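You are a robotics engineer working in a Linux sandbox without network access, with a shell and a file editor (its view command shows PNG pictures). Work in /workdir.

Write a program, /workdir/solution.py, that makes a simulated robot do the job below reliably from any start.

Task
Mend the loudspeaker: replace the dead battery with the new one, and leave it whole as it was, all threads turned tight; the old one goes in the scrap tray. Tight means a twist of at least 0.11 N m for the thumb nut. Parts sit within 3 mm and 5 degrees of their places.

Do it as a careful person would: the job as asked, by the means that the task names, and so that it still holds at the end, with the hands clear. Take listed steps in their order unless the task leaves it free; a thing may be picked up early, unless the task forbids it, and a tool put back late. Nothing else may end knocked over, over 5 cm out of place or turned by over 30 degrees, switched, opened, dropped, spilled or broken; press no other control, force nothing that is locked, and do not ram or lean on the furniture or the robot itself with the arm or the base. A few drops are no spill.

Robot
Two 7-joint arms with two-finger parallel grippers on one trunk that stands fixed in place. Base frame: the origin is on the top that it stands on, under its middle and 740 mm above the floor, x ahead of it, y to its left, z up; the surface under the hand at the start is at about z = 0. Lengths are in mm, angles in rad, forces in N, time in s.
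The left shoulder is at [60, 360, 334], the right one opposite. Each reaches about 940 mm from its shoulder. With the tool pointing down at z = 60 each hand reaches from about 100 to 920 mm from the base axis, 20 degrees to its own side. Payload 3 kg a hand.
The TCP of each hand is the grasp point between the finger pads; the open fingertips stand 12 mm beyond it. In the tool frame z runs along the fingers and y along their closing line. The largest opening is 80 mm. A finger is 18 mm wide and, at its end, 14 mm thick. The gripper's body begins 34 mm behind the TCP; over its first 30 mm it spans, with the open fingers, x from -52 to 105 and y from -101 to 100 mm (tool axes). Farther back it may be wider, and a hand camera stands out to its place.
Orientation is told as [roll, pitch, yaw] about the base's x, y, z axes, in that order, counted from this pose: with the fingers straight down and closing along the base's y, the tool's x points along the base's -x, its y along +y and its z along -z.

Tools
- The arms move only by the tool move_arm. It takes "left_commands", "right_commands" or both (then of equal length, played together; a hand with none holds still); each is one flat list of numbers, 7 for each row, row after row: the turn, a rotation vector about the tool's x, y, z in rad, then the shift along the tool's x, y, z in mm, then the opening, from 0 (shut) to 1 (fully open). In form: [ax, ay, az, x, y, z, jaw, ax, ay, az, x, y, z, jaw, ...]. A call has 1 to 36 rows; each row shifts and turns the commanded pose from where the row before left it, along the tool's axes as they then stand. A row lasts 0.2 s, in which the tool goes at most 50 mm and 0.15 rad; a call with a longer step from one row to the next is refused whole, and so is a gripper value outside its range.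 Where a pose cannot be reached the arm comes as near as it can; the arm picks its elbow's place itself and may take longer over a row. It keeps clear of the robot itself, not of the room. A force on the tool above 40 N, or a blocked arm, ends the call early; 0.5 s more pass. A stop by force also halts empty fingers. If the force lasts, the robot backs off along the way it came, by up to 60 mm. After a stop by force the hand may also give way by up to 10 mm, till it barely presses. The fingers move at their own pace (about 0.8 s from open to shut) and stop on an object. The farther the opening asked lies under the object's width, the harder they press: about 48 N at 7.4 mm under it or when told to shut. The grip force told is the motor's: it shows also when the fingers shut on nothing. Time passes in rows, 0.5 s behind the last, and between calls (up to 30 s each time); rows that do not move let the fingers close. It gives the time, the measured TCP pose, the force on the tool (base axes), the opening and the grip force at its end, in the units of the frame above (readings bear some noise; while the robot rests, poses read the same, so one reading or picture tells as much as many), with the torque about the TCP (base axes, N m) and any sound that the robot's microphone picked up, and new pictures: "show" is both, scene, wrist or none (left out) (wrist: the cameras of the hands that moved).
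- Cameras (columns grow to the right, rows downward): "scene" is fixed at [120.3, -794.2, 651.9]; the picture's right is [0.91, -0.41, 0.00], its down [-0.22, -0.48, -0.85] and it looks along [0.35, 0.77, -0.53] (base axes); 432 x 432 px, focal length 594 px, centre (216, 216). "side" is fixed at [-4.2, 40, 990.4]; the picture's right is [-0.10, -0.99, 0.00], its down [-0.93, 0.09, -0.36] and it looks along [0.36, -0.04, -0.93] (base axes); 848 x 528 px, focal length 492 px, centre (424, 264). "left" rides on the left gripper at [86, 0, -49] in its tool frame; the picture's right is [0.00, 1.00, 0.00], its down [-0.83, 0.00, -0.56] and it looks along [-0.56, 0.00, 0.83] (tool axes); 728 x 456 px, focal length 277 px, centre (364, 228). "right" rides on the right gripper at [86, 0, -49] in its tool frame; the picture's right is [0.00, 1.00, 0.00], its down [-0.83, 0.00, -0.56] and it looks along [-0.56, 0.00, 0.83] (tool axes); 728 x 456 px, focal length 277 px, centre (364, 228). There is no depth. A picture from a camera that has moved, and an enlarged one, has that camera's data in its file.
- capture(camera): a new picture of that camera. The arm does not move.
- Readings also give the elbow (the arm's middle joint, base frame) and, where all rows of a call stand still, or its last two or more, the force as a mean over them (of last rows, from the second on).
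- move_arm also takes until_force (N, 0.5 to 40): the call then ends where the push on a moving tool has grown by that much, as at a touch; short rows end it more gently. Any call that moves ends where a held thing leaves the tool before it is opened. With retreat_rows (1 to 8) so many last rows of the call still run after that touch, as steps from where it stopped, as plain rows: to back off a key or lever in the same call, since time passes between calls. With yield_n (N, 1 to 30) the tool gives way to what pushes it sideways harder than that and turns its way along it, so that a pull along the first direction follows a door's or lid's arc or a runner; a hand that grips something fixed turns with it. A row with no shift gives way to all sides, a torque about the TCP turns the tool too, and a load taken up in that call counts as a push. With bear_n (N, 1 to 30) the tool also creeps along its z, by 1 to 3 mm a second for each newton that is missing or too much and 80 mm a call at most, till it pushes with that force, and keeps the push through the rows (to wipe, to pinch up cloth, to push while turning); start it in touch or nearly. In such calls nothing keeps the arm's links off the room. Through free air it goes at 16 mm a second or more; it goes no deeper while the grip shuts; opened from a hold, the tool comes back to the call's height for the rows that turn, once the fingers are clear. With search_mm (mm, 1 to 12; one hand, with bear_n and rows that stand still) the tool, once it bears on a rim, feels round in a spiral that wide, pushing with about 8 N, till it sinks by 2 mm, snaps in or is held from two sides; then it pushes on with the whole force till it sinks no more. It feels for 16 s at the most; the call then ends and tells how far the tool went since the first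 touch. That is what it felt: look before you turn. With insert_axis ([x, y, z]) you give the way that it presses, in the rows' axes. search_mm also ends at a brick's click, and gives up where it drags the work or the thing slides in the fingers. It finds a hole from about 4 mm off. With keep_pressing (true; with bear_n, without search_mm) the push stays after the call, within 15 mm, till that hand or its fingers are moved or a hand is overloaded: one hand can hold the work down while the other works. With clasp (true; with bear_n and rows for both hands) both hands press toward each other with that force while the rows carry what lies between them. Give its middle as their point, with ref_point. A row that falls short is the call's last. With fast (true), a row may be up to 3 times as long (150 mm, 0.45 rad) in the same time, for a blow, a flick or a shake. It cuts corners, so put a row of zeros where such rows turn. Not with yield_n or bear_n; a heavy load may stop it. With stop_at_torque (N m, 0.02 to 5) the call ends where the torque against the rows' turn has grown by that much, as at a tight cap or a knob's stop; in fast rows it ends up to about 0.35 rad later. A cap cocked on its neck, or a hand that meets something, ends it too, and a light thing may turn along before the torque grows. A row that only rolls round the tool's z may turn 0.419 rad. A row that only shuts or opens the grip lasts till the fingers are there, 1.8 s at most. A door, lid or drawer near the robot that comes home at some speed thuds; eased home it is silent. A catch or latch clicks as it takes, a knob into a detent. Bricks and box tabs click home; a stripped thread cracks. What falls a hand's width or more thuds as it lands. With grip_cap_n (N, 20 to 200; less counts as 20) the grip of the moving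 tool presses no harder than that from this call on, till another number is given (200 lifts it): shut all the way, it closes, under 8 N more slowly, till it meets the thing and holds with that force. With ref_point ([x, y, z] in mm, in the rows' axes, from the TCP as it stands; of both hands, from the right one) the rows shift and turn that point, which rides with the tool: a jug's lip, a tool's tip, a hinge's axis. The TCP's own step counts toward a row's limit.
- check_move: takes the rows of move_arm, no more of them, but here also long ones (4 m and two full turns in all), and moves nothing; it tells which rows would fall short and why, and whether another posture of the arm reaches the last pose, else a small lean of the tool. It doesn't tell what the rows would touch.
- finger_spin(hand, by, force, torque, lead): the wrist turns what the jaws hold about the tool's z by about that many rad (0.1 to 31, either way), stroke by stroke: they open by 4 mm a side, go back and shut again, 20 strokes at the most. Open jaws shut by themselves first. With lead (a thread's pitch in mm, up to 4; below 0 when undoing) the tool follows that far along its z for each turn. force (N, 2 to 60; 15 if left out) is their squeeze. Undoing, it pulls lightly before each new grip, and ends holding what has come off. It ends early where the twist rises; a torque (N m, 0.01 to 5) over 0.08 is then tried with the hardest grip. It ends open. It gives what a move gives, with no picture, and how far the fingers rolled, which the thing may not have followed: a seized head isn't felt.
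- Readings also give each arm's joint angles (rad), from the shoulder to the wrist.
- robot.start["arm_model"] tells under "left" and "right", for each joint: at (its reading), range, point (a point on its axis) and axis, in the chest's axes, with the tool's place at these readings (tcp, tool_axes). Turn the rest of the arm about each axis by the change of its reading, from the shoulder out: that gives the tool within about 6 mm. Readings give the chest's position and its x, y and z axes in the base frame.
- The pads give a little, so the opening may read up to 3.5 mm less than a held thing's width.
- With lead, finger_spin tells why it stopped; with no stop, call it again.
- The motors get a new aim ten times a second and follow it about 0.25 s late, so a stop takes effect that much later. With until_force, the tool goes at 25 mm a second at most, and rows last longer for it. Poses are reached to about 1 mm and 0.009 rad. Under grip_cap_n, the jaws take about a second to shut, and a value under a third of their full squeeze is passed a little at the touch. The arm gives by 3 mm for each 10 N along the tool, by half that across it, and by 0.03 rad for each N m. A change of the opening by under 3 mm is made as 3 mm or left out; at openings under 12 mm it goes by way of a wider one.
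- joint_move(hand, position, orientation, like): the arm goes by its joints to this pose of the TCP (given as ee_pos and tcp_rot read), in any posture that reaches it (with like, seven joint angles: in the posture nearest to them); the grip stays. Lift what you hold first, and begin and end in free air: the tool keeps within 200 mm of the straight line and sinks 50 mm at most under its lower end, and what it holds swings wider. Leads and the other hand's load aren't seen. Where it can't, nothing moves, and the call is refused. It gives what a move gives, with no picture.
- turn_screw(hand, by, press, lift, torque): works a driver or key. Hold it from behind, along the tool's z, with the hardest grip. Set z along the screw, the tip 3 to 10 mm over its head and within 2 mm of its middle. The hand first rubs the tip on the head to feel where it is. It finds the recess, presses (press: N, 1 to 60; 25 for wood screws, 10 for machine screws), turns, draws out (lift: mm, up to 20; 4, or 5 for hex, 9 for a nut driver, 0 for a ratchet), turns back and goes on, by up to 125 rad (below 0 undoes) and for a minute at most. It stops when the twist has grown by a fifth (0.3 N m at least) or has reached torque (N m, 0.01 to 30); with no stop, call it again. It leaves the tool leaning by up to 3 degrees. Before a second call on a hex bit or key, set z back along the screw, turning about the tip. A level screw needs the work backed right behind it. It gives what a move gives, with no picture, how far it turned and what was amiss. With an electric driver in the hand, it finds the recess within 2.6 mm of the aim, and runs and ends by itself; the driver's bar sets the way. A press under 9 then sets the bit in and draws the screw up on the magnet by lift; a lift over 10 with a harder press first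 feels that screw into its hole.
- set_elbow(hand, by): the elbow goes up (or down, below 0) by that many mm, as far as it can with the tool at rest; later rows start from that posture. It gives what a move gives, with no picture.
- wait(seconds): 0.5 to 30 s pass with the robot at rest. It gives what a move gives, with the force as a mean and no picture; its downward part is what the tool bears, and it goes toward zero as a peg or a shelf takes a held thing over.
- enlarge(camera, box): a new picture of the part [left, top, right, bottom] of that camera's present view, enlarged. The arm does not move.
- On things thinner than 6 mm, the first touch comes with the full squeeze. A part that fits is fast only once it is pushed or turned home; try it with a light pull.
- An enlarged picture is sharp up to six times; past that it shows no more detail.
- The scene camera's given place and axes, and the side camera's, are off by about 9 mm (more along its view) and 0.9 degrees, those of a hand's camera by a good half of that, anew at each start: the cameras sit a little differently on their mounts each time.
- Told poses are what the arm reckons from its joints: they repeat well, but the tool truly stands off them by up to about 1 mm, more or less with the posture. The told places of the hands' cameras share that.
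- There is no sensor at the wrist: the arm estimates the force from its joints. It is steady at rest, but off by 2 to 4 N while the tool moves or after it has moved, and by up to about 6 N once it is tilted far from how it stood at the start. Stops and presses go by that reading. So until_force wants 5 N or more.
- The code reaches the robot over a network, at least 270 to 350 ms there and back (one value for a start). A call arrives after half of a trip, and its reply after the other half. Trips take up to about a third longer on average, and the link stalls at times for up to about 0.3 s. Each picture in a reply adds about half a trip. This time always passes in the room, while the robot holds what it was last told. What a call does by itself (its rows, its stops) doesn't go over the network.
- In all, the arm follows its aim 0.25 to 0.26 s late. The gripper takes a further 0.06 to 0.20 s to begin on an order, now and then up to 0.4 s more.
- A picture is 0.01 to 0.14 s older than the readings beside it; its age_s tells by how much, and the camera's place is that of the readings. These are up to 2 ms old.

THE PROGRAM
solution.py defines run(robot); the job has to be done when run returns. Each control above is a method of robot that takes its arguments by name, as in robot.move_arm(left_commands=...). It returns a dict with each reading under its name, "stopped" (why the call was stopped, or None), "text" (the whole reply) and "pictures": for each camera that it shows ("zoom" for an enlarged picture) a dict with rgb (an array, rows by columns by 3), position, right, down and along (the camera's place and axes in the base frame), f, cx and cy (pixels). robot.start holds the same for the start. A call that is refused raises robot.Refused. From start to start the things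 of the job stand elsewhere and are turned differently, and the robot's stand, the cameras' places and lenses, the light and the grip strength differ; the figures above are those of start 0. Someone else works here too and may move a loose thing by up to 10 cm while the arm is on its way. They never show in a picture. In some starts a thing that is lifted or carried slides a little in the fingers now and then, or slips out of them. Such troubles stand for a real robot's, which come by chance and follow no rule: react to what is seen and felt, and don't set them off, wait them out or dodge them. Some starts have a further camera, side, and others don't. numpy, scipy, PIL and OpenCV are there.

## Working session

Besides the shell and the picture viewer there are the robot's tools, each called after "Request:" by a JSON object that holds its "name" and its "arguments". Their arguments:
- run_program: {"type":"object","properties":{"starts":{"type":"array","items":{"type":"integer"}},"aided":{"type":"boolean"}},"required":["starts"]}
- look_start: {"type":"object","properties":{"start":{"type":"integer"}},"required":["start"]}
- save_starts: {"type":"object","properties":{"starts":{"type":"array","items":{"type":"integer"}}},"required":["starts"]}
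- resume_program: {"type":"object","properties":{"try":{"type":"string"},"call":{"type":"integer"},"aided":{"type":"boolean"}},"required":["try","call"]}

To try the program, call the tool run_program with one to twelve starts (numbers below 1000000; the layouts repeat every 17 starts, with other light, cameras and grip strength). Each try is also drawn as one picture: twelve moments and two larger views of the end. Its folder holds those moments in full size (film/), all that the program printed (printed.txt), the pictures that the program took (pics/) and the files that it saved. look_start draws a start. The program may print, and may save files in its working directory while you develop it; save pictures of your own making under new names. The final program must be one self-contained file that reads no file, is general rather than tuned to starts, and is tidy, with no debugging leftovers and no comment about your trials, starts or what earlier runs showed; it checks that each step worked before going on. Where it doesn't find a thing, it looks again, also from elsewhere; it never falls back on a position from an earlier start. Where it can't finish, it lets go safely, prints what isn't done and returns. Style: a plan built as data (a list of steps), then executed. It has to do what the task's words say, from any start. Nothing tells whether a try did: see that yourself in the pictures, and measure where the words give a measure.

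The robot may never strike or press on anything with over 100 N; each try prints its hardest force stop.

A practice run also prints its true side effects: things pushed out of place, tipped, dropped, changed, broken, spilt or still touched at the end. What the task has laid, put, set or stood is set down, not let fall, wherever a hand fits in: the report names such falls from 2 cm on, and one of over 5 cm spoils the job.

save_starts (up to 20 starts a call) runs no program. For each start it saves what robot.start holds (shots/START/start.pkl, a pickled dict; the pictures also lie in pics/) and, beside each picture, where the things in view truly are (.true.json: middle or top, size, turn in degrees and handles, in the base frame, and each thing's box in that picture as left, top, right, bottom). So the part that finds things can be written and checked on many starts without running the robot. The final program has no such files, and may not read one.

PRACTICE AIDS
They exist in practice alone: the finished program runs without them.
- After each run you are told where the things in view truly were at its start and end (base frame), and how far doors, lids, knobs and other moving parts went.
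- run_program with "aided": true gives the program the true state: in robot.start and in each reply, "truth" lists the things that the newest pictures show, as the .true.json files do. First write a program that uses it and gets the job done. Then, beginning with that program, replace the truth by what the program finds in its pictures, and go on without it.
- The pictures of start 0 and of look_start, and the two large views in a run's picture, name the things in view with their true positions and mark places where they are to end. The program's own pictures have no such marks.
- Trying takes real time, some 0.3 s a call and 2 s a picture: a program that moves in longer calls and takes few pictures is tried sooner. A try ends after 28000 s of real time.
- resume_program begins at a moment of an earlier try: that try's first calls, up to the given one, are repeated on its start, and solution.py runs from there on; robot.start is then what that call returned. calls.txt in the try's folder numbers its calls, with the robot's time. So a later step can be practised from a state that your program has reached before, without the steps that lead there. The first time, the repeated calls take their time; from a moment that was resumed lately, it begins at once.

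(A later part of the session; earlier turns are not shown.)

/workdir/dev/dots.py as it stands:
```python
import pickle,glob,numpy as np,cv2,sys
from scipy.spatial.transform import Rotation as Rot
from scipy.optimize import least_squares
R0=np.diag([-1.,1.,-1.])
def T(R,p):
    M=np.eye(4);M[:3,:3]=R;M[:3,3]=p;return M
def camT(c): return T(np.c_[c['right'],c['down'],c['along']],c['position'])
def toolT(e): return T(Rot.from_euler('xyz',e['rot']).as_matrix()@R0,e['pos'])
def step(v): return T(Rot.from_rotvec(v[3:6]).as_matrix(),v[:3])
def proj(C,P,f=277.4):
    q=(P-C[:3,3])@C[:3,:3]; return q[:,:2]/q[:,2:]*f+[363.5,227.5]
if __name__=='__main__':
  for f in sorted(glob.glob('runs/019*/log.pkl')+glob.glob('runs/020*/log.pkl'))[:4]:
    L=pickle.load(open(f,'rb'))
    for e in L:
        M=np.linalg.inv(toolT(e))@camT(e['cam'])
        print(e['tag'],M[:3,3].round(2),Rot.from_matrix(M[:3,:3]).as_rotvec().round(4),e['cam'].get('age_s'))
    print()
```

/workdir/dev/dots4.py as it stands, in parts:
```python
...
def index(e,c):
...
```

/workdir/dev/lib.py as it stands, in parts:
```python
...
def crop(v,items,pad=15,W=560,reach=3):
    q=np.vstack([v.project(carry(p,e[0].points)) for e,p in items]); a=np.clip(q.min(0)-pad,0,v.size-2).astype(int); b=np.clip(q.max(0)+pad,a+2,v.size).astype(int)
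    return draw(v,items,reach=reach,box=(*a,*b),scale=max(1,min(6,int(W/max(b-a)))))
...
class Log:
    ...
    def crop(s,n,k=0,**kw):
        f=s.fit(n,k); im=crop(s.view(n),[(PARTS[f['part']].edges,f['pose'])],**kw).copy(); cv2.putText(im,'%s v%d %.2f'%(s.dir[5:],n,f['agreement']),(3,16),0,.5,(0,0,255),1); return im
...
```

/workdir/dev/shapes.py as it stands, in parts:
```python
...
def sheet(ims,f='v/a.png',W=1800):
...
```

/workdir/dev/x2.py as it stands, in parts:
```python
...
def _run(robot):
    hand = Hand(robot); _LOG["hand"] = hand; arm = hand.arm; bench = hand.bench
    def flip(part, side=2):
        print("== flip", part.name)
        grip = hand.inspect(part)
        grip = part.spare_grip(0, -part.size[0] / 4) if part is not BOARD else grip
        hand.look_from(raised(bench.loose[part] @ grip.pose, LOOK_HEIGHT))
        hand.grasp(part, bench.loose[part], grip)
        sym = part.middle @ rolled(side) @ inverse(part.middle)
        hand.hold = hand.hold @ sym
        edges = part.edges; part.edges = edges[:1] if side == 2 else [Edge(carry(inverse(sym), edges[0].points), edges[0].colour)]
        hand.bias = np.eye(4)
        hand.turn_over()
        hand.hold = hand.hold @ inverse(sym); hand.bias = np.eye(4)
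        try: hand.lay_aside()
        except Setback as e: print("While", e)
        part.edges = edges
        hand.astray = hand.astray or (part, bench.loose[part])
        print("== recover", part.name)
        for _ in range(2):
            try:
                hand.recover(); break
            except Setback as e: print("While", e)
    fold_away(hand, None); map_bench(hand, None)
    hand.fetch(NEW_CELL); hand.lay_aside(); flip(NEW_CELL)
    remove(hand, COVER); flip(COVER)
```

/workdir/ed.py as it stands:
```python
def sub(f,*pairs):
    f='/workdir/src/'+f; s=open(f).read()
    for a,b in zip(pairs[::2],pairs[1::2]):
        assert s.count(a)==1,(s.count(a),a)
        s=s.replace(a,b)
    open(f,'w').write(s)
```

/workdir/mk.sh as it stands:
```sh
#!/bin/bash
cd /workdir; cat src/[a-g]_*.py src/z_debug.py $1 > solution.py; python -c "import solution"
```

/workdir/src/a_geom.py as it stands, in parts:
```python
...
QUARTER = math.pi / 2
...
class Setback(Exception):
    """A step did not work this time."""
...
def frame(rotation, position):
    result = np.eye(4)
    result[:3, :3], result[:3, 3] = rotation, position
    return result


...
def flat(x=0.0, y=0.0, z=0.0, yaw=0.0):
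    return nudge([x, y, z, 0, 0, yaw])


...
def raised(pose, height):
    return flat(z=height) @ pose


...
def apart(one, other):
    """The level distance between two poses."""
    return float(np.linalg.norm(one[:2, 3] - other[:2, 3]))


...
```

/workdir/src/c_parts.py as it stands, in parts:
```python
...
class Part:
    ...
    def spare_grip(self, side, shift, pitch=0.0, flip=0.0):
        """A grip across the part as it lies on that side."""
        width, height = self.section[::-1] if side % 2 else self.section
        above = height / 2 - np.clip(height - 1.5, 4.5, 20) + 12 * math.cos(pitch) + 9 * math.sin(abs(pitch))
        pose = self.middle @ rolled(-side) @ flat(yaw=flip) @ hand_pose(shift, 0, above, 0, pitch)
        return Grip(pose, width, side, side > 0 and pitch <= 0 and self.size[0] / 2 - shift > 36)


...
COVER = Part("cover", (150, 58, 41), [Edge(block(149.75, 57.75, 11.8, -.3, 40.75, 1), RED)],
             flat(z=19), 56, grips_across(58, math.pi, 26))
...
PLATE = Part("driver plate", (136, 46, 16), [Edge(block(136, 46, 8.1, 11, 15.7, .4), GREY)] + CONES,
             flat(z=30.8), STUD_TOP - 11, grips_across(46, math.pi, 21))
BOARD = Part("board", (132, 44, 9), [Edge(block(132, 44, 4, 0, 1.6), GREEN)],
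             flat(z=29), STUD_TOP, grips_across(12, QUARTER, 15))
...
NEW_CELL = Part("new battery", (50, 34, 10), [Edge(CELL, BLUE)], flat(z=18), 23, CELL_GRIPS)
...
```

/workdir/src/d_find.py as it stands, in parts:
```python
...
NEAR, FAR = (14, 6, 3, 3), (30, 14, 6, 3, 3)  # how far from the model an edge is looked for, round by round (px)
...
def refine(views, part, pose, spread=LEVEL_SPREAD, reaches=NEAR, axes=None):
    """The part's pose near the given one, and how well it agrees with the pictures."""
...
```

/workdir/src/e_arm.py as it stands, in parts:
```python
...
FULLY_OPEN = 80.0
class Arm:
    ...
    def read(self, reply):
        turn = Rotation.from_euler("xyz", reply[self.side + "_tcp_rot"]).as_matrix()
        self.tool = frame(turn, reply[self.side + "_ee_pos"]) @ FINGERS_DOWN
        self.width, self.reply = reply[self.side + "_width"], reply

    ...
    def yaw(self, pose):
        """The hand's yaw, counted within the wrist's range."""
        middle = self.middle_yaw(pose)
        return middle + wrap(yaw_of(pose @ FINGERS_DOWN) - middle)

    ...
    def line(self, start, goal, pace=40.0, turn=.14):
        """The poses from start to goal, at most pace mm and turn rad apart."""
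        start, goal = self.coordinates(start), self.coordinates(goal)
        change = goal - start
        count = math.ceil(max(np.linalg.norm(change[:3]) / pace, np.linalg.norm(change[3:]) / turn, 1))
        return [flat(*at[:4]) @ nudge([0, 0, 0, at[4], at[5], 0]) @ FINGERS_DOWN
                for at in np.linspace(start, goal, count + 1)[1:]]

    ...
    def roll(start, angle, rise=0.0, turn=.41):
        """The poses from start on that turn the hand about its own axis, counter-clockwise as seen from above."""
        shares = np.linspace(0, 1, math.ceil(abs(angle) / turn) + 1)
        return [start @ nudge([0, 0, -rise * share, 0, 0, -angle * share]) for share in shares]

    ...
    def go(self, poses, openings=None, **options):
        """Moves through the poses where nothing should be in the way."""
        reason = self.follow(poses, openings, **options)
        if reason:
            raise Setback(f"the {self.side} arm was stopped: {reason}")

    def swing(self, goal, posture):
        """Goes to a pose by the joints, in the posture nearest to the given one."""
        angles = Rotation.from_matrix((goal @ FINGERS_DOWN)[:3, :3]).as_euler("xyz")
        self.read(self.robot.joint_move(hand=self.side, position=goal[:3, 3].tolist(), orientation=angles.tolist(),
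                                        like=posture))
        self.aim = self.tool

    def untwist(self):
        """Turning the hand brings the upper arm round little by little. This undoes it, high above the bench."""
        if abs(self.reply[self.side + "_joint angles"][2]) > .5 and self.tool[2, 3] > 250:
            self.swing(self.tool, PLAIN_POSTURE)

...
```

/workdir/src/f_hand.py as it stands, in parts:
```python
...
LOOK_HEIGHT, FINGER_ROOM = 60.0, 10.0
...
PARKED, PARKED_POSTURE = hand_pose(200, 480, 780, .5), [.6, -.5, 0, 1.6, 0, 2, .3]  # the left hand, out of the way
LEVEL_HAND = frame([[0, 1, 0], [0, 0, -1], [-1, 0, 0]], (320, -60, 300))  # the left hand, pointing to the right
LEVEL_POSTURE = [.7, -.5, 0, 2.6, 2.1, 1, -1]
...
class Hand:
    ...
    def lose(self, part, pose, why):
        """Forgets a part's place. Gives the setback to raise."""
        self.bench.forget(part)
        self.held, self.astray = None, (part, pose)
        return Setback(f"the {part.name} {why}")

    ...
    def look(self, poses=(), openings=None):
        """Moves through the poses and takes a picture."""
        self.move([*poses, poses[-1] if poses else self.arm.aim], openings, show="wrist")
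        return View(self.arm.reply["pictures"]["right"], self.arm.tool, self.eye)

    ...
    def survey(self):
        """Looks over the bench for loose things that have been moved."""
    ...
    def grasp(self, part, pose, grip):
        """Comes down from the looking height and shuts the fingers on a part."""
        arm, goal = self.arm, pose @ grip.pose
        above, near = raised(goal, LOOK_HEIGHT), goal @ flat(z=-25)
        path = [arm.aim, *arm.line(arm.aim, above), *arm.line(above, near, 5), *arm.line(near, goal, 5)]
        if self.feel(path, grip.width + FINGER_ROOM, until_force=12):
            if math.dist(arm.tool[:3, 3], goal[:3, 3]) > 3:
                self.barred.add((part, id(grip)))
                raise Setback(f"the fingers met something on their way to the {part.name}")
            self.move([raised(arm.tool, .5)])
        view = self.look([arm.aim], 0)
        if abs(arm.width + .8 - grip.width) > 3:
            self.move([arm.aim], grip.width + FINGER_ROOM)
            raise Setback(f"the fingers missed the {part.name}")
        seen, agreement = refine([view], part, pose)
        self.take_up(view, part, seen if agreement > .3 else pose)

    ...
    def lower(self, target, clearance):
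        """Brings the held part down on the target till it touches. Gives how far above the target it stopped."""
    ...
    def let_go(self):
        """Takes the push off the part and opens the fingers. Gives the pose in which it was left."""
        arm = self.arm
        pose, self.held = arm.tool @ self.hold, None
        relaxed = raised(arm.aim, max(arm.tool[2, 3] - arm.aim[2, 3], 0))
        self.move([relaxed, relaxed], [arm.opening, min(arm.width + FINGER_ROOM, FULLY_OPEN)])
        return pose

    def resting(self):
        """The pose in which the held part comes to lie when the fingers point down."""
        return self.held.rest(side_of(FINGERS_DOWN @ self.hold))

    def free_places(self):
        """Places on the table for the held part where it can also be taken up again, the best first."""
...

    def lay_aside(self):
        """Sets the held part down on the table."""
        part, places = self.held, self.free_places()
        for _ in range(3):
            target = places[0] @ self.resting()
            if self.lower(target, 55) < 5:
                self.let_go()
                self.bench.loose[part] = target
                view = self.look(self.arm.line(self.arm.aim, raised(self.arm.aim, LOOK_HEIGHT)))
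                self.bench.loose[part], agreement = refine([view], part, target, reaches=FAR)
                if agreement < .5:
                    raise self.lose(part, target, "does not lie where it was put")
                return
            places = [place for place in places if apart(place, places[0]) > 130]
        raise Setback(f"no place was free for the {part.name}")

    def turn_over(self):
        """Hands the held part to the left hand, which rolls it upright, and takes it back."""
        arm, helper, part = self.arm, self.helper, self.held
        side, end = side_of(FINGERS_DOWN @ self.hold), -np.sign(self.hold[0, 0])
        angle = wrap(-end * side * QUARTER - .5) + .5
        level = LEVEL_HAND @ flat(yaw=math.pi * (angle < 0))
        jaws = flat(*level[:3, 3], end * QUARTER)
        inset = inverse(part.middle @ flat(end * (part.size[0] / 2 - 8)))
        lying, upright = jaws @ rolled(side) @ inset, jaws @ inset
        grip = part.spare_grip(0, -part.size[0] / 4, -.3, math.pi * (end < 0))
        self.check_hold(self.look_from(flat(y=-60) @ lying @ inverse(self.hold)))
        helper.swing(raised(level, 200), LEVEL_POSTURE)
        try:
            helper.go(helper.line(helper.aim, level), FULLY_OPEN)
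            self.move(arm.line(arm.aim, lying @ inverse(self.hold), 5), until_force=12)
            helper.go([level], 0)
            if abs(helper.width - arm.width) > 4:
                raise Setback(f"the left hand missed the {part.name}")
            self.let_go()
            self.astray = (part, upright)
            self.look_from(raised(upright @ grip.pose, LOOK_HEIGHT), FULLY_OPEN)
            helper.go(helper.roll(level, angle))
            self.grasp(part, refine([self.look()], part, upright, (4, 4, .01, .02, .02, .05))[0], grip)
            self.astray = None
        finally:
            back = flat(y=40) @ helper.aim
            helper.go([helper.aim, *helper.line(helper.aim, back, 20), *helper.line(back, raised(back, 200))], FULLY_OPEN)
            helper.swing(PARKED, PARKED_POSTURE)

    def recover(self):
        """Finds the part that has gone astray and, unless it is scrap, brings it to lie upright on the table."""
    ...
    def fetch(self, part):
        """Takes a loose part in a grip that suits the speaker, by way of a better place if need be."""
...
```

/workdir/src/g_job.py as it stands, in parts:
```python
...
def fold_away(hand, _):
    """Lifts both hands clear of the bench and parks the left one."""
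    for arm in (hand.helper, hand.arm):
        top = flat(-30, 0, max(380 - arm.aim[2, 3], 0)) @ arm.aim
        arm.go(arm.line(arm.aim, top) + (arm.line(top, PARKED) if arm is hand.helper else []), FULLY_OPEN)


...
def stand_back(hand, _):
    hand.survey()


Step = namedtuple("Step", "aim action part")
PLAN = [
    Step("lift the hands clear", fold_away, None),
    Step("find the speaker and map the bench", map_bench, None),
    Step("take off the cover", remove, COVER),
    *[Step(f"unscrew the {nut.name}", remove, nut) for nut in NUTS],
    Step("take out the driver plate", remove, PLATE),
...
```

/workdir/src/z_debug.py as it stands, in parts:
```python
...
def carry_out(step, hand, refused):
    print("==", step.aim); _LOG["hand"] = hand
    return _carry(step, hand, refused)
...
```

```bash
cd /workdir && tail -26 runs/027_start41/out.txt | cut -c1-200 | grep -v "^    [ ~]*[~^]"; grep -h "fit v.* new battery" runs/025_start41/out.txt | cut -c1-150 | head -5
```

```text
#5 t17 _run>map_bench>look (270.5 79.8 135.1 | 179.3 t0.2) d[-0.2, 0.2, 0.1] F[0.3, -0.3, 0.5] Tz-0.19 w80.1 q0.7
#6 t23 _run>map_bench>look (270.9 80.1 134.9 | -1.0 t0.2) d[0.2, 0.5, -0.1] F[0.2, -0.4, 0.3] Tz-0.15 w80.1 q0.3
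#7 t25 _run>map_bench>look (270.0 10.4 134.8 | -0.9 t0.3) d[0.1, 0.8, -0.2] F[-1.8, 0.1, 1.4] Tz-0.16 w80.1 q0.3
#8 t30 _run>map_bench>look_from>look (230.0 40.1 380.9 | -0.2 t17.3) d[-0.0, 0.2, 0.9] F[0.5, 0.3, 0.7] Tz-0.24 w80.1 q0.2
#9 t36 _run>map_bench>look_from>look (467.9 -20.7 380.8 | 179.8 t0.1) d[-0.1, -0.6, 0.8] F[0.6, 0.0, 0.7] Tz-0.07 w80.1 q-0.2
     spot v5 scrap tray (324.8 -128.8 -0.0 | 73.3 t0.0)
     spot v5 new battery (357.6 6.2 -0.0 | 60.9 t0.0)
     grip 43 0 False
#10 t42 _run>fetch>inspect>look_from>look (363.9 3.7 77.9 | 150.6 t34.4) d[0.2, 0.9, 0.6] F[-1.3, -1.5, 2.0] Tz-0.01 w80.1 q0.1
     fit v7 new battery (357.6 6.2 -0.0 | 60.9 t0.0) -> (355.1 6.1 -0.0 | 64.8 t0.0) a0.68 TRUE [355.0, 6.0] 64.0 0 z0.0
     grip 43 0 False
#11 t46 _run>fetch>grasp (353.1 7.8 51.7 | 154.6 t34.0) d[-8.4, 4.7, 34.4] F[0.3, -1.0, 3.7] Tz-0.17 w60.0 q0.1 stopped in row 10: TOUCH
CRASH Traceback (most recent call last):
  File "solution.py", line 1350, in run
    _run(robot)
  File "solution.py", line 1387, in _run
    hand.fetch(NEW_CELL); hand.lay_aside(); flip(NEW_CELL)
  File "solution.py", line 1013, in fetch
    self.grasp(part, self.bench.loose[part], grip)
  File "solution.py", line 860, in grasp
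    raise Setback(f"the fingers met something on their way to the {part.name}")
<run_path>.Setback: the fingers met something on their way to the new battery

     fit v44 new battery (354.9 6.7 -0.0 | 65.3 t0.0) -> (355.3 6.0 -0.0 | 64.1 t0.0) a0.69 TRUE [355.0, 6.0] 64.0 0 z0.0
     fit v45 new battery (355.3 6.0 -0.0 | 64.1 t0.0) -> (355.2 6.6 -0.0 | 64.7 t0.0) a0.52 TRUE [355.0, 7.0] 65.0 0 z0.0
     fit v45 new battery (355.2 6.6 -0.0 | 64.7 t0.0) -> (353.8 7.8 -2.4 | 64.1 t3.2) a0.84 TRUE [355.0, 7.0] 65.0 0 z0.0
     fit v46 new battery (190.6 -53.6 52.5 | -0.6 t3.4) -> (190.6 -53.8 52.7 | -1.0 t4.6) a0.77 TRUE [190.0, -55.0] 0.0 0 z55.0
     fit v46 new battery (190.6 -53.6 52.5 | -0.6 t3.4) -> (190.6 -53.6 52.5 | -0.6 t3.4) a0.79 TRUE [190.0, -55.0] 0.0 0 z55.0
```

```bash
cd /workdir && python - <<'E'
from ed import sub
sub('f_hand.py','''        above, near = raised(goal, LOOK_HEIGHT), goal @ flat(z=-25)
''','''        above, near = raised(goal, LOOK_HEIGHT), goal @ flat(25 * goal[2, 0], 0, 25 * goal[2, 2])
''')
E
cat > dev/q.py <<'E'
exec(open('dev/lib.py').read())
ims=[]
for r,n in (('025_start41',44),('025_start41',45),('027_start41',7),('025_start39',38),('025_start47',40)):
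    L=Log(r); ims.append(L.crop(n,pad=20,W=450))
sheet(ims)
E
python dev/q.py
```

```text
(no output)
```

View /workdir/v/a.png

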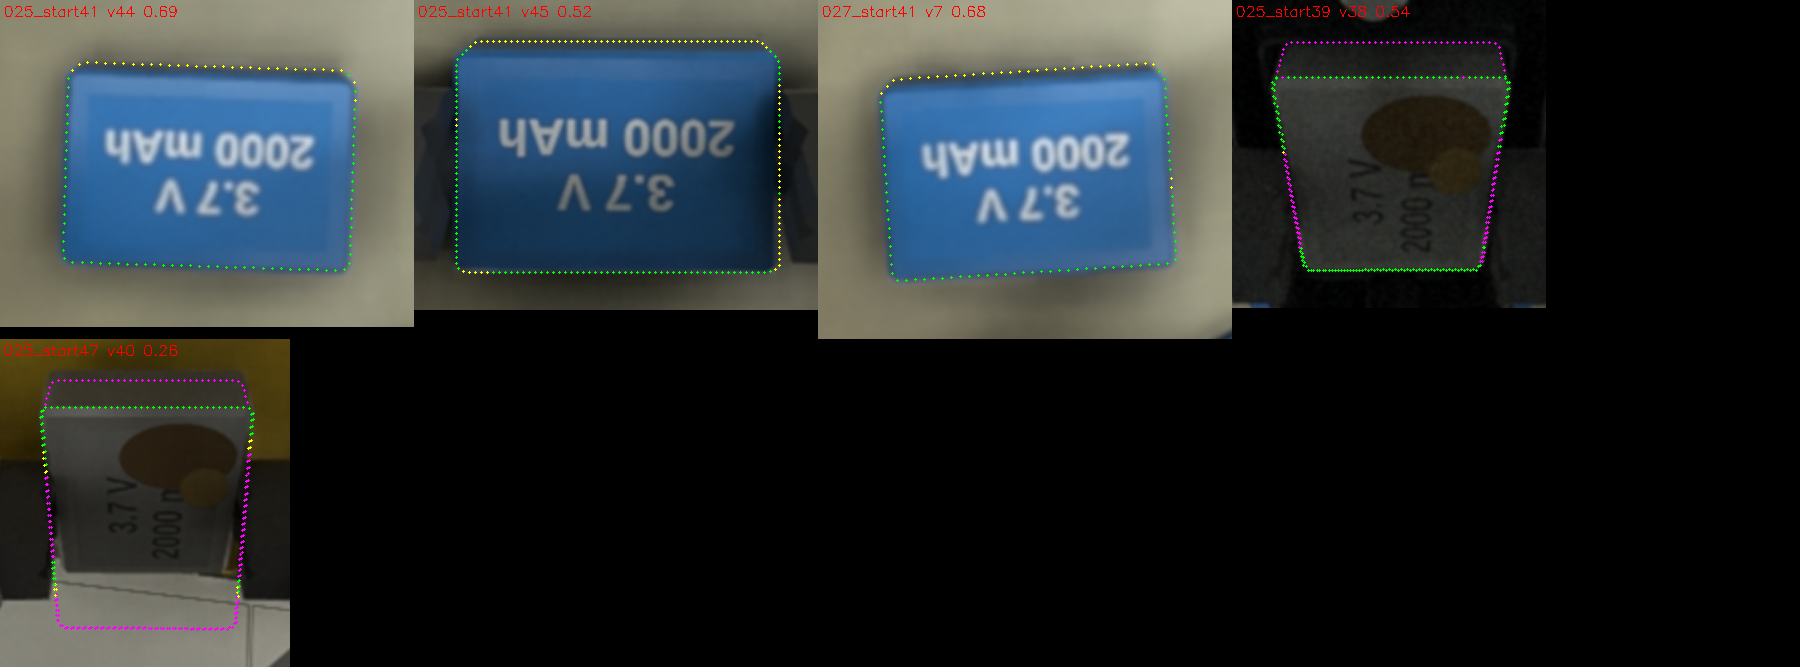

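```bash
cd /workdir && ./mk.sh dev/x2.py; cat > lg.sh <<'E'
#!/bin/bash
# lg.sh RUN FROM-PATTERN [lines]
sed -n "/$2/,\$p" /workdir/runs/$1*/out.txt | grep -v "^    [ ~]*[~^]" | sed -E 's/_run>//; s/look_from>look/LF/; s/ Tz[-0-9.]+//; s/ q[-0-9.]+//; s/; the commanded pose.*//' | cut -c1-${4:-190} | head -${3:-80}
E
chmod +x lg.sh
```

```text
(no output)
```

Request:
{"name": "run_program", "arguments": {"starts": [37], "aided": true}}

```text
start 37: the program ran to its end; ended at 452 s after 131 calls; force stops 0; side effects: none; picture: runs/028_start37/film.png
truly, at the start (base frame, mm): new battery middle [352.0, -41.0, 5.0], turned -27.0 degrees; grille cover middle [318.0, 130.0, 40.0], turned -90.0 degrees; scrap tray top [373.0, -181.0, 4.0], turned 103.0 degrees; leaflet middle [583.0, 198.0, 133.0], turned -93.0 degrees; power bank sleeve middle [468.0, -325.0, 41.0], turned -90.0 degrees; scrap tray middle [373.0, -181.0, 12.0], turned -77.0 degrees; upper cell spacer middle [403.0, -390.0, 12.0], turned -90.0 degrees; round cell middle [258.0, -280.0, 36.0], turned -90.0 degrees; round cell middle [258.0, -314.0, 36.0], turned -90.0 degrees; speaker back shell middle [318.0, 130.0, 28.0], turned -90.0 degrees; lower cell spacer middle [338.0, -390.0, 7.0], turned -90.0 degrees; round cell middle [258.0, -348.0, 36.0], turned -90.0 degrees; round cell middle [258.0, -382.0, 36.0], turned -90.0 degrees; round cell middle [258.0, -416.0, 36.0], turned -90.0 degrees; usb module middle [408.0, -505.0, 6.0], turned -90.0 degrees
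truly, at the end (base frame, mm): new battery middle [201.0, 6.0, 5.0], turned 0.0 degrees; amplifier board middle [318.0, 130.0, 33.0], turned -90.0 degrees; driver plate middle [318.0, 130.0, 39.0], turned -90.0 degrees; thumb nut middle [318.0, 188.0, 51.0], turned -90.0 degrees; thumb nut middle [318.0, 72.0, 51.0], turned -90.0 degrees; grille cover middle [205.0, 185.0, 21.0], turned 90.0 degrees; dead battery middle [318.0, 130.0, 23.0], turned -90.0 degrees; scrap tray top [373.0, -181.0, 4.0], turned 103.0 degrees; speaker back shell middle [318.0, 130.0, 28.0], turned -90.0 degrees; leaflet middle [583.0, 198.0, 133.0], turned -93.0 degrees; scrap tray middle [373.0, -181.0, 12.0], turned -77.0 degrees; round cell middle [258.0, -280.0, 36.0], turned -90.0 degrees
solution.py:1375: UserWarning: Gimbal lock detected. Setting third angle to zero since it is not possible to uniquely determine all angles.
  hand.turn_over()
solution.py:1000: UserWarning: Gimbal lock detected. Setting third angle to zero since it is not possible to uniquely determine all angles.
  self.turn_over()
 cpu 10
```

```bash
cd /workdir && ./lg.sh 028 "== flip new" 70
```

```text
== flip new battery
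     grip 0 0 True
#19 t75 flip>inspect>LF (220.5 4.9 77.0 | -179.6 t0.3) d[-0.1, 0.1, -0.3] F[0.1, 1.3, -0.7] w79.7
     fit v12 new battery (220.6 4.8 0.0 | 0.3 t0.0) -> (220.3 4.8 0.0 | 0.5 t0.0) a0.77 TRUE [220.0, 5.0] 0.0 0 z0.0
     grip 0 0 True
#20 t82 flip>LF (208.3 4.1 73.5 | 0.8 t0.3) d[0.5, -0.6, -0.0] F[1.3, 0.5, -0.9] w79.7
#21 t86 flip>grasp (207.7 4.5 13.4 | 0.9 t0.3) d[-0.1, -0.2, -0.1] F[1.4, 0.4, -0.2] w43.7
#22 t88 flip>grasp>look (207.9 4.3 13.5 | 0.9 t0.3) d[0.1, -0.4, -0.0] F[1.4, 0.4, -0.2] w32.9
     fit v14 new battery (220.3 4.8 0.0 | 0.5 t0.0) -> (219.7 4.6 0.0 | 1.4 t0.0) a0.88 TRUE [221.0, 5.0] 1.0 0 z0.0
     fit v14 new battery (219.7 4.6 0.0 | 1.4 t0.0) -> (219.8 4.6 -0.0 | 1.5 t0.3) a0.89 TRUE [221.0, 5.0] 1.0 0 z0.0
#23 t96 flip>turn_over>LF (311.3 -136.3 308.5 | 82.3 t0.4) d[0.6, -0.3, 0.0] F[-2.3, 2.5, -0.4] w32.9
#24 t98 flip>turn_over>LF (320.2 -149.1 308.1 | 89.5 t0.5) d[0.2, -0.3, -0.4] F[-1.0, 2.7, -0.9] w32.9
     fit v15 new battery (320.2 -137.3 304.6 | 142.1 t179.7) -> (320.2 -137.4 304.7 | 132.4 t179.7) a0.92 TRUE [320.0, -137.0] 90.0 0 z295.0
     fit v15 new battery (320.2 -137.3 304.6 | 142.1 t179.7) -> (320.2 -137.3 304.6 | 142.1 t179.7) a0.94 TRUE [320.0, -137.0] 90.0 0 z295.0
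#25 t102 flip>turn_over>swing (319.7 -59.9 499.8 | -90.2 t90.2) d[119.7, -539.9, -280.2] F[-2.5, 3.2, 1.1] w79.9
#26 t104 flip>turn_over>go (320.1 -59.4 300.1 | -90.0 t90.0) d[0.1, 0.6, 0.1] F[-1.3, 3.7, 0.3] w79.9
#27 t108 flip>turn_over (321.2 -88.7 308.2 | 89.5 t0.5) d[1.2, 0.1, -0.3] F[0.0, 0.5, -0.4] w32.9
#28 t109 flip>turn_over>go (320.6 -59.2 300.2 | -89.8 t89.8) d[0.6, 0.8, 0.2] F[1.1, 3.1, 0.0] w33.2
#29 t111 flip>turn_over>let_go (320.8 -88.8 308.4 | 89.6 t0.5) d[0.8, 0.0, -0.1] F[-0.4, 1.3, -0.6] w42.9
#30 t114 flip>turn_over>LF (321.3 -89.9 370.2 | 90.3 t17.3) d[1.3, -0.4, -0.4] F[-0.3, 0.9, -1.0] w79.9
#31 t117 flip>turn_over>go (319.7 -59.3 299.7 | 90.5 t89.6) d[-0.3, 0.7, -0.3] F[-1.6, 2.5, -0.1] w33.2
#32 t118 flip>turn_over>look (321.3 -89.9 370.2 | 90.3 t17.3) d[0.5, -0.3, -0.3] F[-0.3, 0.7, -0.9] w79.9
     fit v17 new battery (320.0 -77.0 295.0 | 90.0 t0.0) -> (319.7 -77.3 295.0 | 90.4 t0.7) a0.97 TRUE [320.0, -76.0] 91.0 179 z294.0
#33 t122 flip>turn_over>grasp (320.0 -89.2 310.0 | 90.7 t17.8) d[0.1, 0.7, -0.5] F[0.3, -0.3, -0.2] w44.0
#34 t124 flip>turn_over>grasp>look (320.2 -89.3 310.0 | 90.7 t17.8) d[0.3, 0.6, -0.5] F[-0.3, -0.4, -0.1] w32.9
     fit v18 new battery (319.7 -77.3 295.0 | 90.4 t0.7) -> (319.9 -77.9 295.0 | 90.7 t0.7) a0.85 TRUE [320.0, -76.0] 91.0 179 z294.0
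     fit v18 new battery (319.9 -77.9 295.0 | 90.7 t0.7) -> (319.8 -77.0 294.7 | 90.8 t1.0) a0.86 TRUE [320.0, -76.0] 91.0 179 z294.0
#35 t127 flip>turn_over>go (320.1 -20.1 500.8 | 90.5 t89.4) d[0.1, -0.1, 0.8] F[-2.3, 3.5, -0.4] w79.9
#36 t132 flip>turn_over>swing (199.9 480.9 780.4 | 28.8 t0.2) d[-120.1, 500.9, 280.4] F[1.0, 1.5, -1.2] w79.9
#37 t138 flip>lay_aside>lower>LF (217.0 4.6 68.6 | -179.9 t17.2) d[0.7, -0.4, -1.5] F[1.6, 0.0, 0.5] w32.9
     fit v19 new battery (205.7 4.5 63.5 | 48.8 t179.9) -> (205.1 4.5 63.3 | -93.4 t179.8) a0.98 TRUE [204.0, 5.0] 180.0 180 z53.0
     fit v19 new battery (205.7 4.5 63.5 | 48.8 t179.9) -> (205.7 4.5 63.5 | 48.9 t179.9) a0.97 TRUE [204.0, 5.0] 180.0 180 z53.0
#38 t143 flip>lay_aside>lower (215.8 5.9 15.5 | -179.9 t17.2) d[-0.5, 0.9, 5.4] F[1.2, 0.9, -0.3] w32.9 stopped in row 20: TOUCH
     gap 0.4
#39 t144 flip>lay_aside>let_go (215.7 5.3 15.6 | -179.9 t17.2) d[-0.6, 0.3, 0.1] F[1.5, 2.2, -0.6] w42.9
#40 t146 flip>lay_aside>look (215.4 5.1 75.7 | 180.0 t17.2) d[-0.9, 0.1, 0.2] F[1.0, 0.7, 0.2] w42.9
     fit v20 new battery (205.0 5.0 10.0 | 0.0 t180.0) -> (203.1 4.7 10.0 | 3.1 t180.0) a0.98 TRUE [203.0, 5.0] 180.0 180 z0.0
== recover new battery
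#41 t152 flip>recover>locate>LF (299.3 -27.3 319.3 | 90.3 t17.3) d[-0.7, 0.0, -0.7] F[-0.8, 4.1, 0.3] w79.9
#42 t155 flip>recover>locate>LF (299.1 63.0 319.7 | 90.2 t17.1) d[-0.9, 0.3, -0.3] F[-1.0, 1.0, -0.1] w79.9
#43 t158 flip>recover>locate>LF (350.2 -116.7 319.7 | 90.2 t17.1) d[0.2, 0.6, -0.3] F[0.8, 2.9, -0.5] w79.9
     tri v21 new battery (201.4 6.4 6.6 | 178.2 t14.3) a0.93 TRUE [([203.0, 5.0, 5.0], 180.0, 180, [0.0, 10.0])]
#44 t163 flip>recover>locate>look_round>LF (201.3 6.9 96.5 | 90.0 t0.3) d[-0.1, 0.5, -0.1] F[-0.6, -0.2, -0.2] w79.9
#45 t167 flip>recover>locate>look_round>LF (201.7 7.0 96.3 | -179.9 t0.2) d[0.3, 0.6, -0.3] F[-1.2, 1.6, -0.1] w79.9
#46 t174 flip>recover>locate>look_round>LF (201.9 6.3 96.4 | 0.3 t0.2) d[0.5, -0.1, -0.2] F[-0.2, -0.1, -0.5] w79.9
     tri v24 new battery (202.4 4.8 5.0 | -0.4 t1.9) a0.87 TRUE [([203.0, 5.0, 5.0], 180.0, 180, [0.0, 10.0])]
     cheat ([203.0, 5.0, 5.0], 180.0, 180, [0.0, 10.0]) True
     grip 129 2 True
#47 t177 flip>recover>set_right>inspect>LF (190.0 4.7 73.1 | -0.2 t1.7) d[0.2, 0.1, -0.3] F[-1.9, 2.0, -0.6] w79.9
     fit v27 new battery (202.4 4.6 10.0 | -30.1 t178.1) -> (202.2 4.6 10.0 | -29.7 t178.1) a0.92 TRUE [203.0, 5.0] 180.0 180 z0.0
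     grip 129 2 True
#48 t182 flip>recover>set_right>grasp (190.4 4.9 13.5 | -0.2 t1.7) d[0.7, 0.4, 0.1] F[-0.4, 0.9, 0.3] w44.0
#49 t183 flip>recover>set_right>grasp>look (190.4 5.0 13.5 | 0.3 t1.7) d[0.7, 0.5, 0.1] F[-0.1, 1.0, 0.1] w33.2
     fit v28 new battery (202.2 4.6 10.0 | -29.7 t178.1) -> (202.5 4.9 10.0 | -29.7 t178.1) a0.87 TRUE [203.0, 5.0] 180.0 180 z0.0
     fit v28 new battery (202.5 4.9 10.0 | -29.7 t178.1) -> (202.1 5.1 10.2 | -20.1 t179.7) a0.86 TRUE [203.0, 5.0] 180.0 180 z0.0
#50 t192 flip>recover>set_right>turn_over>LF (309.5 -136.3 308.3 | 82.7 t0.4) d[0.5, -0.0, -0.3] F[0.4, 2.2, -1.7] w33.2
#51 t193 flip>recover>set_right>turn_over>LF (320.2 -148.7 308.6 | 90.2 t0.2) d[0.4, 0.4, -0.0] F[-0.1, 1.9, -1.5] w33.2
     fit v29 new battery (320.2 -137.0 305.3 | 55.9 t178.7) -> (320.2 -136.7 305.1 | 64.7 t178.5) a0.95 TRUE [321.0, -136.0] -90.0 178 z294.0
     fit v29 new battery (320.2 -137.0 305.3 | 55.9 t178.7) -> (320.2 -137.0 305.3 | 55.9 t178.7) a0.94 TRUE [321.0, -136.0] -90.0 178 z294.0
#52 t198 flip>recover>set_right>turn_over>swing (320.2 -59.8 500.1 | -90.1 t90.2) d[120.3, -540.7, -280.3] F[-2.0, 2.9, 0.8] w79.9
#53 t200 flip>recover>set_right>turn_over>go (320.1 -59.6 299.9 | -89.9 t90.0) d[0.1, 0.4, -0.1] F[-1.2, 4.0, 0.5] w79.9
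#54 t203 flip>recover>set_right>turn_over (320.5 -88.5 308.3 | 90.2 t0.2) d[0.7, 0.6, -0.3] F[-0.6, 2.4, 0.8] w33.2
#55 t205 flip>recover>set_right>turn_over>go (320.2 -59.8 299.7 | -89.6 t89.9) d[0.2, 0.2, -0.3] F[1.2, 2.8, -1.3] w33.5
#56 t206 flip>recover>set_right>turn_over>let_go (320.0 -88.6 308.3 | 90.2 t0.2) d[0.2, 0.5, -0.3] F[-0.7, 2.3, 0.4] w43.2
#57 t209 flip>recover>set_right>turn_over>LF (320.4 -89.3 370.2 | 89.8 t17.1) d[0.4, 0.2, -0.4] F[-0.8, 1.1, 1.4] w79.9
#58 t212 flip>recover>set_right>turn_over>go (319.8 -59.3 299.5 | 90.1 t89.7) d[-0.2, 0.7, -0.5] F[-1.2, 2.3, -0.7] w33.5
#59 t213 flip>recover>set_right>turn_over>look (320.4 -89.2 370.2 | 89.8 t17.1) d[0.3, 0.2, -0.3] F[-0.7, 1.1, 1.4] w79.9
     fit v31 new battery (320.0 -77.0 295.0 | 90.0 t0.0) -> (319.9 -76.9 295.0 | 90.3 t1.1) a0.98 TRUE [320.0, -76.0] -90.0 2 z293.0
#60 t218 flip>recover>set_right>turn_over>grasp (320.2 -88.5 310.3 | 90.5 t17.6) d[0.5, 1.1, -0.2] F[-1.2, 2.0, 1.0] w44.0
#61 t220 flip>recover>set_right>turn_over>grasp>look (320.0 -88.5 310.2 | 90.5 t17.5) d[0.3, 1.1, -0.3] F[-2.4, 1.9, 1.3] w32.9
```

```bash
cd /workdir && python - <<'E'
from ed import sub
sub('f_hand.py','''        helper.swing(raised(level, 200), LEVEL_POSTURE)
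        try:
            helper.go(helper.line(helper.aim, level), FULLY_OPEN)
''','''        helper.swing(raised(LEVEL_HAND, 200), LEVEL_POSTURE)
        try:
            helper.go(helper.roll(helper.aim, -np.sign(angle) * QUARTER) + helper.line(raised(level, 200), level))
''','''        level = LEVEL_HAND @ flat(yaw=math.pi * (angle < 0))
''','''        level = LEVEL_HAND @ flat(yaw=np.sign(angle) * QUARTER)
''','''frame([[0, 1, 0], [0, 0, -1], [-1, 0, 0]], (320, -60, 300))''','''frame([[-1, 0, 0], [0, 0, -1], [0, -1, 0]], (320, -60, 300))''')
s=open('dev/x2.py').read()
s=s[:s.index("    fold_away(hand, None)")]+'''    for step in PLAN[:7]: carry_out(step, hand, robot.Refused)
    for part, side in ((PLATE, 2), (BOARD, 2), (COVER, 1)):
        try: flip(part, side)
        except Setback as e: print("While", e)
'''
s=s.replace("part.spare_grip(0, -part.size[0] / 4) if part is not BOARD else grip","""min([part.spare_grip(0, -part.size[0] / 4, 0, f) for f in (0, math.pi)], key=lambda g: abs(arm.yaw(bench.loose[part] @ g.pose) - QUARTER))
        if part is BOARD: grip = grip._replace(pose=raised(grip.pose, 3.1))""")
s=s.replace("        hand.turn_over()\n","        w = hand.arm.width\n        if side == 1: part.section = part.section[::-1]\n        hand.turn_over()\n        if side == 1: part.section = part.section[::-1]\n")
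open('dev/x2.py','w').write(s)
E
python - <<'E'
exec(open('/workdir/src/a_geom.py').read())
L=frame([[-1, 0, 0], [0, 0, -1], [0, -1, 0]], (320, -60, 300)); print(np.linalg.det(L),(L@flat(yaw=QUARTER)).round(2))
E
./mk.sh dev/x2.py
```

```text
1.0 [[ -0.   1.   0. 320.]
 [  0.   0.  -1. -60.]
 [ -1.  -0.   0. 300.]
 [  0.   0.   0.   1.]]
```

Request:
{"name": "run_program", "arguments": {"starts": [37], "aided": true}}

```text
start 37: the program ran to its end; ended at 405 s after 116 calls; force stops 0; side effects: sp baffle is still touched; picture: runs/029_start37/film.png
truly, at the start (base frame, mm): new battery middle [352.0, -41.0, 5.0], turned -27.0 degrees; grille cover middle [318.0, 130.0, 40.0], turned -90.0 degrees; scrap tray top [373.0, -181.0, 4.0], turned 103.0 degrees; leaflet middle [583.0, 198.0, 133.0], turned -93.0 degrees; power bank sleeve middle [468.0, -325.0, 41.0], turned -90.0 degrees; scrap tray middle [373.0, -181.0, 12.0], turned -77.0 degrees; upper cell spacer middle [403.0, -390.0, 12.0], turned -90.0 degrees; round cell middle [258.0, -280.0, 36.0], turned -90.0 degrees; round cell middle [258.0, -314.0, 36.0], turned -90.0 degrees; speaker back shell middle [318.0, 130.0, 28.0], turned -90.0 degrees; lower cell spacer middle [338.0, -390.0, 7.0], turned -90.0 degrees; round cell middle [258.0, -348.0, 36.0], turned -90.0 degrees; round cell middle [258.0, -382.0, 36.0], turned -90.0 degrees; round cell middle [258.0, -416.0, 36.0], turned -90.0 degrees; usb module middle [408.0, -505.0, 6.0], turned -90.0 degrees
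truly, at the end (base frame, mm): new battery middle [352.0, -41.0, 5.0], turned -27.0 degrees; amplifier board middle [430.0, 274.0, 5.0], turned -90.0 degrees; driver plate middle [250.0, 349.0, 102.0], turned -90.0 degrees; thumb nut middle [311.0, 319.0, 5.0], turned 27.0 degrees; thumb nut middle [235.0, -40.0, 5.0], turned 23.0 degrees; grille cover middle [205.0, 126.0, 21.0], turned -90.0 degrees; dead battery middle [317.0, 130.0, 23.0], turned -90.0 degrees; scrap tray top [373.0, -181.0, 4.0], turned 103.0 degrees; speaker back shell middle [318.0, 130.0, 28.0], turned -90.0 degrees; leaflet middle [583.0, 198.0, 133.0], turned -93.0 degrees
While a pose was out of reach
CRASH Traceback (most recent call last): cpu 8
```

```bash
cd /workdir && ./lg.sh 029 "== flip driver" 400 170 | grep -E "==|While|tri |cheat|gap|grip|CRASH|Error|stopped|reach" | head -60
```

```text
== flip driver plate
     grip 0 0 True
     grip 0 0 True
#116 t405 flip>lay_aside>lower>LF (250.0 313.8 108.7 | 90.0 t17.4) d[-0.1, -1.2, 39.4] F[-1.4, 0.6, -1.0] w45.1 right hand out of reach, approached as far as the arm can:
While a pose was out of reach
CRASH Traceback (most recent call last):
KeyError: <<run_path>.Part object at 0x7f28ca5a3230>
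```

```bash
cd /workdir && grep -E "^#11[3-6]" runs/029_start37/out.txt | cut -c1-420; python - <<'E'
exec(open('dev/lib.py').read())
L=Log('029'); print(L.L['moves'][-1][4])
E
```

```text
#113 t391 _run>flip>turn_over>go (318.9 -20.1 500.4 | 90.4 t89.8) d[-1.1, -0.1, 0.4] F[-1.0, 2.6, -1.3] Tz-0.27 w79.7 q-0.0
#114 t395 _run>flip>turn_over>swing (199.7 480.6 780.0 | 28.5 t0.1) d[-120.3, 500.6, 280.0] F[-0.3, -0.1, 0.2] Tz0.06 w79.7 q-0.3
#115 t404 _run>flip>lay_aside>lower>look_from>look (249.4 314.2 188.8 | 90.0 t17.5) d[-0.7, -0.8, -1.3] F[-1.1, -0.5, 0.0] Tz-0.05 w45.1 q0.6
#116 t405 _run>flip>lay_aside>lower>look_from>look (250.0 313.8 108.7 | 90.0 t17.4) d[-0.1, -1.2, 39.4] F[-1.4, 0.6, -1.0] Tz0.03 w45.1 q0.5 right hand out of reach, approached as far as the arm can: row 4 (row 4: the arm would meet the robot's body; short by 17.0 mm and 0.0 rad)
[0.791, 0.742, 0.515, 1.81, -0.539, 0.424, 0.035]
```

```bash
cd /workdir && python - <<'E'
from ed import sub
s=open('src/f_hand.py').read()
a=s.index('    def lay_aside('); b=s.index('    def turn_over(')
s=s[:a]+'''    def touch_down(self):
        """Brings the held part down on a free place of the table. Gives its pose there."""
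        places = self.free_places()
        for _ in range(3):
            target = places[0] @ self.resting()
            try:
                if self.lower(target, 55) < 5:
                    return target
            except Setback:
                if not self.held:
                    raise
            places = [place for place in places if apart(place, places[0]) > 130]
        raise Setback(f"no place was free for the {self.held.name}")

    def lay_aside(self):
        """Sets the held part down on the table."""
        part, target = self.held, self.touch_down()
        self.bench.loose[part] = target
        self.let_go()
        view = self.look(self.arm.line(self.arm.aim, raised(self.arm.aim, LOOK_HEIGHT)))
        self.bench.loose[part], agreement = refine([view], part, target, reaches=FAR)
        if agreement < .5:
            raise self.lose(part, target, "does not lie where it was put")

'''+s[b:]
open('src/f_hand.py','w').write(s)
sub('f_hand.py','''            helper.swing(PARKED, PARKED_POSTURE)
''','''            helper.swing(PARKED, PARKED_POSTURE)
        arm.untwist()
''')
s=open('dev/x2.py').read()
s=s.replace("((PLATE, 2), (BOARD, 2), (COVER, 1))","((PLATE, 2), (BOARD, 2), (COVER, 2), (NEW_CELL, 2))").replace('''        except Setback as e: print("While", e)
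'''+"",'''        except Setback as e: print("While", e)
''')
s=s.replace("        try: flip(part, side)\n","        try:\n            hand.survey()\n            if part is NEW_CELL: hand.fetch(part); hand.lay_aside()\n            flip(part, side)\n")
s=s.replace("hand.astray = hand.astray or (part, bench.loose[part])","hand.astray = hand.astray or (part, bench.loose.get(part, arm.tool))")
open('dev/x2.py','w').write(s)
E
./mk.sh dev/x2.py
```

```text
(no output)
```

Request:
{"name": "run_program", "arguments": {"starts": [37,42,44], "aided": true}}

```text
start 37: the program ran to its end; ended at 757 s after 202 calls; force stops 0; side effects: none; picture: runs/030_start37/film.png
truly, at the start (base frame, mm): new battery middle [352.0, -41.0, 5.0], turned -27.0 degrees; grille cover middle [318.0, 130.0, 40.0], turned -90.0 degrees; scrap tray top [373.0, -181.0, 4.0], turned 103.0 degrees; leaflet middle [583.0, 198.0, 133.0], turned -93.0 degrees; power bank sleeve middle [468.0, -325.0, 41.0], turned -90.0 degrees; scrap tray middle [373.0, -181.0, 12.0], turned -77.0 degrees; upper cell spacer middle [403.0, -390.0, 12.0], turned -90.0 degrees; round cell middle [258.0, -280.0, 36.0], turned -90.0 degrees; round cell middle [258.0, -314.0, 36.0], turned -90.0 degrees; speaker back shell middle [318.0, 130.0, 28.0], turned -90.0 degrees; lower cell spacer middle [338.0, -390.0, 7.0], turned -90.0 degrees; round cell middle [258.0, -348.0, 36.0], turned -90.0 degrees; round cell middle [258.0, -382.0, 36.0], turned -90.0 degrees; round cell middle [258.0, -416.0, 36.0], turned -90.0 degrees; usb module middle [408.0, -505.0, 6.0], turned -90.0 degrees
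truly, at the end (base frame, mm): new battery middle [250.0, 290.0, 5.0], turned 0.0 degrees; amplifier board middle [430.0, 290.0, 5.0], turned -89.0 degrees; driver plate middle [490.0, -102.0, 8.0], turned -89.0 degrees; thumb nut middle [236.0, -40.0, 5.0], turned 28.0 degrees; thumb nut middle [326.0, 319.0, 5.0], turned 23.0 degrees; grille cover middle [188.0, 156.0, 21.0], turned -89.0 degrees; dead battery middle [318.0, 129.0, 23.0], turned -90.0 degrees; scrap tray top [373.0, -181.0, 4.0], turned 103.0 degrees; speaker back shell middle [318.0, 130.0, 28.0], turned -90.0 degrees; leaflet middle [585.0, 198.0, 133.0], turned -93.0 degrees
While the driver plate is nowhere to be seen
While the driver plate is nowhere to be seen
While the fingers met something on their way to the board
While a pose was out of reach cpu 31

start 42: the program ran to its end; ended at 828 s after 220 calls; force stops 0; side effects: none; picture: runs/030_start42/film.png
truly, at the start (base frame, mm): new battery middle [226.0, 200.0, 5.0], turned 66.0 degrees; grille cover middle [318.0, 30.0, 40.0], turned -90.0 degrees; scrap tray top [381.0, -280.0, 4.0], turned 93.0 degrees; leaflet middle [523.0, 60.0, 133.0], turned -88.0 degrees; power bank sleeve middle [468.0, -425.0, 41.0], turned -90.0 degrees; scrap tray middle [381.0, -280.0, 12.0], turned -87.0 degrees; speaker back shell middle [318.0, 30.0, 28.0], turned -90.0 degrees; upper cell spacer middle [403.0, -490.0, 12.0], turned -90.0 degrees; round cell middle [258.0, -380.0, 36.0], turned -90.0 degrees; round cell middle [258.0, -414.0, 36.0], turned -90.0 degrees; lower cell spacer middle [338.0, -490.0, 7.0], turned -90.0 degrees; round cell middle [258.0, -448.0, 36.0], turned -90.0 degrees; round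 cell middle [258.0, -482.0, 36.0], turned -90.0 degrees
truly, at the end (base frame, mm): new battery middle [206.0, 137.0, 5.0], turned -4.0 degrees; amplifier board middle [490.0, -249.0, 5.0], turned -89.0 degrees; driver plate middle [309.0, 352.0, 8.0], turned -89.0 degrees; thumb nut middle [325.0, -160.0, 5.0], turned 23.0 degrees; thumb nut middle [311.0, 231.0, 5.0], turned 118.0 degrees; grille cover middle [189.0, 35.0, 21.0], turned 1.0 degrees; dead battery middle [318.0, 29.0, 23.0], turned -90.0 degrees; scrap tray top [381.0, -280.0, 4.0], turned 93.0 degrees; speaker back shell middle [318.0, 30.0, 28.0], turned -90.0 degrees; leaflet middle [528.0, 81.0, 133.0], turned -87.0 degrees
While trying to take out the board: the board slipped out of the fingers.
While the driver plate is nowhere to be seen
While the driver plate is nowhere to be seen
While the fingers met something on their way to the board
While the new battery slipped out of the fingers cpu 35

start 44: the program ran to its end; ended at 989 s after 274 calls; force stops 0; side effects: none; picture: runs/030_start44/film.png
truly, at the start (base frame, mm): new battery middle [425.0, 267.0, 5.0], turned -113.0 degrees; grille cover middle [318.0, 230.0, 40.0], turned -90.0 degrees; scrap tray top [400.0, -23.0, 4.0], turned -170.0 degrees; leaflet middle [601.0, 309.0, 133.0], turned -92.0 degrees; scrap tray middle [400.0, -23.0, 12.0], turned 10.0 degrees; speaker back shell middle [318.0, 230.0, 28.0], turned -90.0 degrees; power bank sleeve middle [468.0, -225.0, 41.0], turned -90.0 degrees
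truly, at the end (base frame, mm): new battery middle [323.0, -130.0, 5.0], turned 0.0 degrees; amplifier board middle [266.0, 364.0, 5.0], turned 0.0 degrees; driver plate middle [236.0, -43.0, 8.0], turned -179.0 degrees; thumb nut middle [281.0, 34.0, 5.0], turned 58.0 degrees; thumb nut middle [401.0, 110.0, 5.0], turned 31.0 degrees; grille cover middle [206.0, 185.0, 21.0], turned -90.0 degrees; dead battery middle [317.0, 230.0, 23.0], turned -90.0 degrees; scrap tray top [400.0, -23.0, 4.0], turned -170.0 degrees; round cell middle [258.0, -180.0, 36.0], turned -90.0 degrees; round cell middle [258.0, -214.0, 36.0], turned -90.0 degrees; scrap tray middle [400.0, -23.0, 12.0], turned 10.0 degrees; round cell middle [258.0, -248.0, 36.0], turned -90.0 degrees; power bank sleeve middle [468.0, -225.0, 41.0], turned -90.0 degrees; lower cell spacer middle [338.0, -290.0, 7.0], turned -90.0 degrees; round cell middle [258.0, -282.0, 36.0], turned -90.0 degrees; upper cell spacer middle [403.0, -290.0, 12.0], turned -90.0 degrees
While trying to take off the cover: the cover slipped out of the fingers.
While the driver plate is nowhere to be seen
While the driver plate is nowhere to be seen
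While a pose was out of reach cpu 39
```

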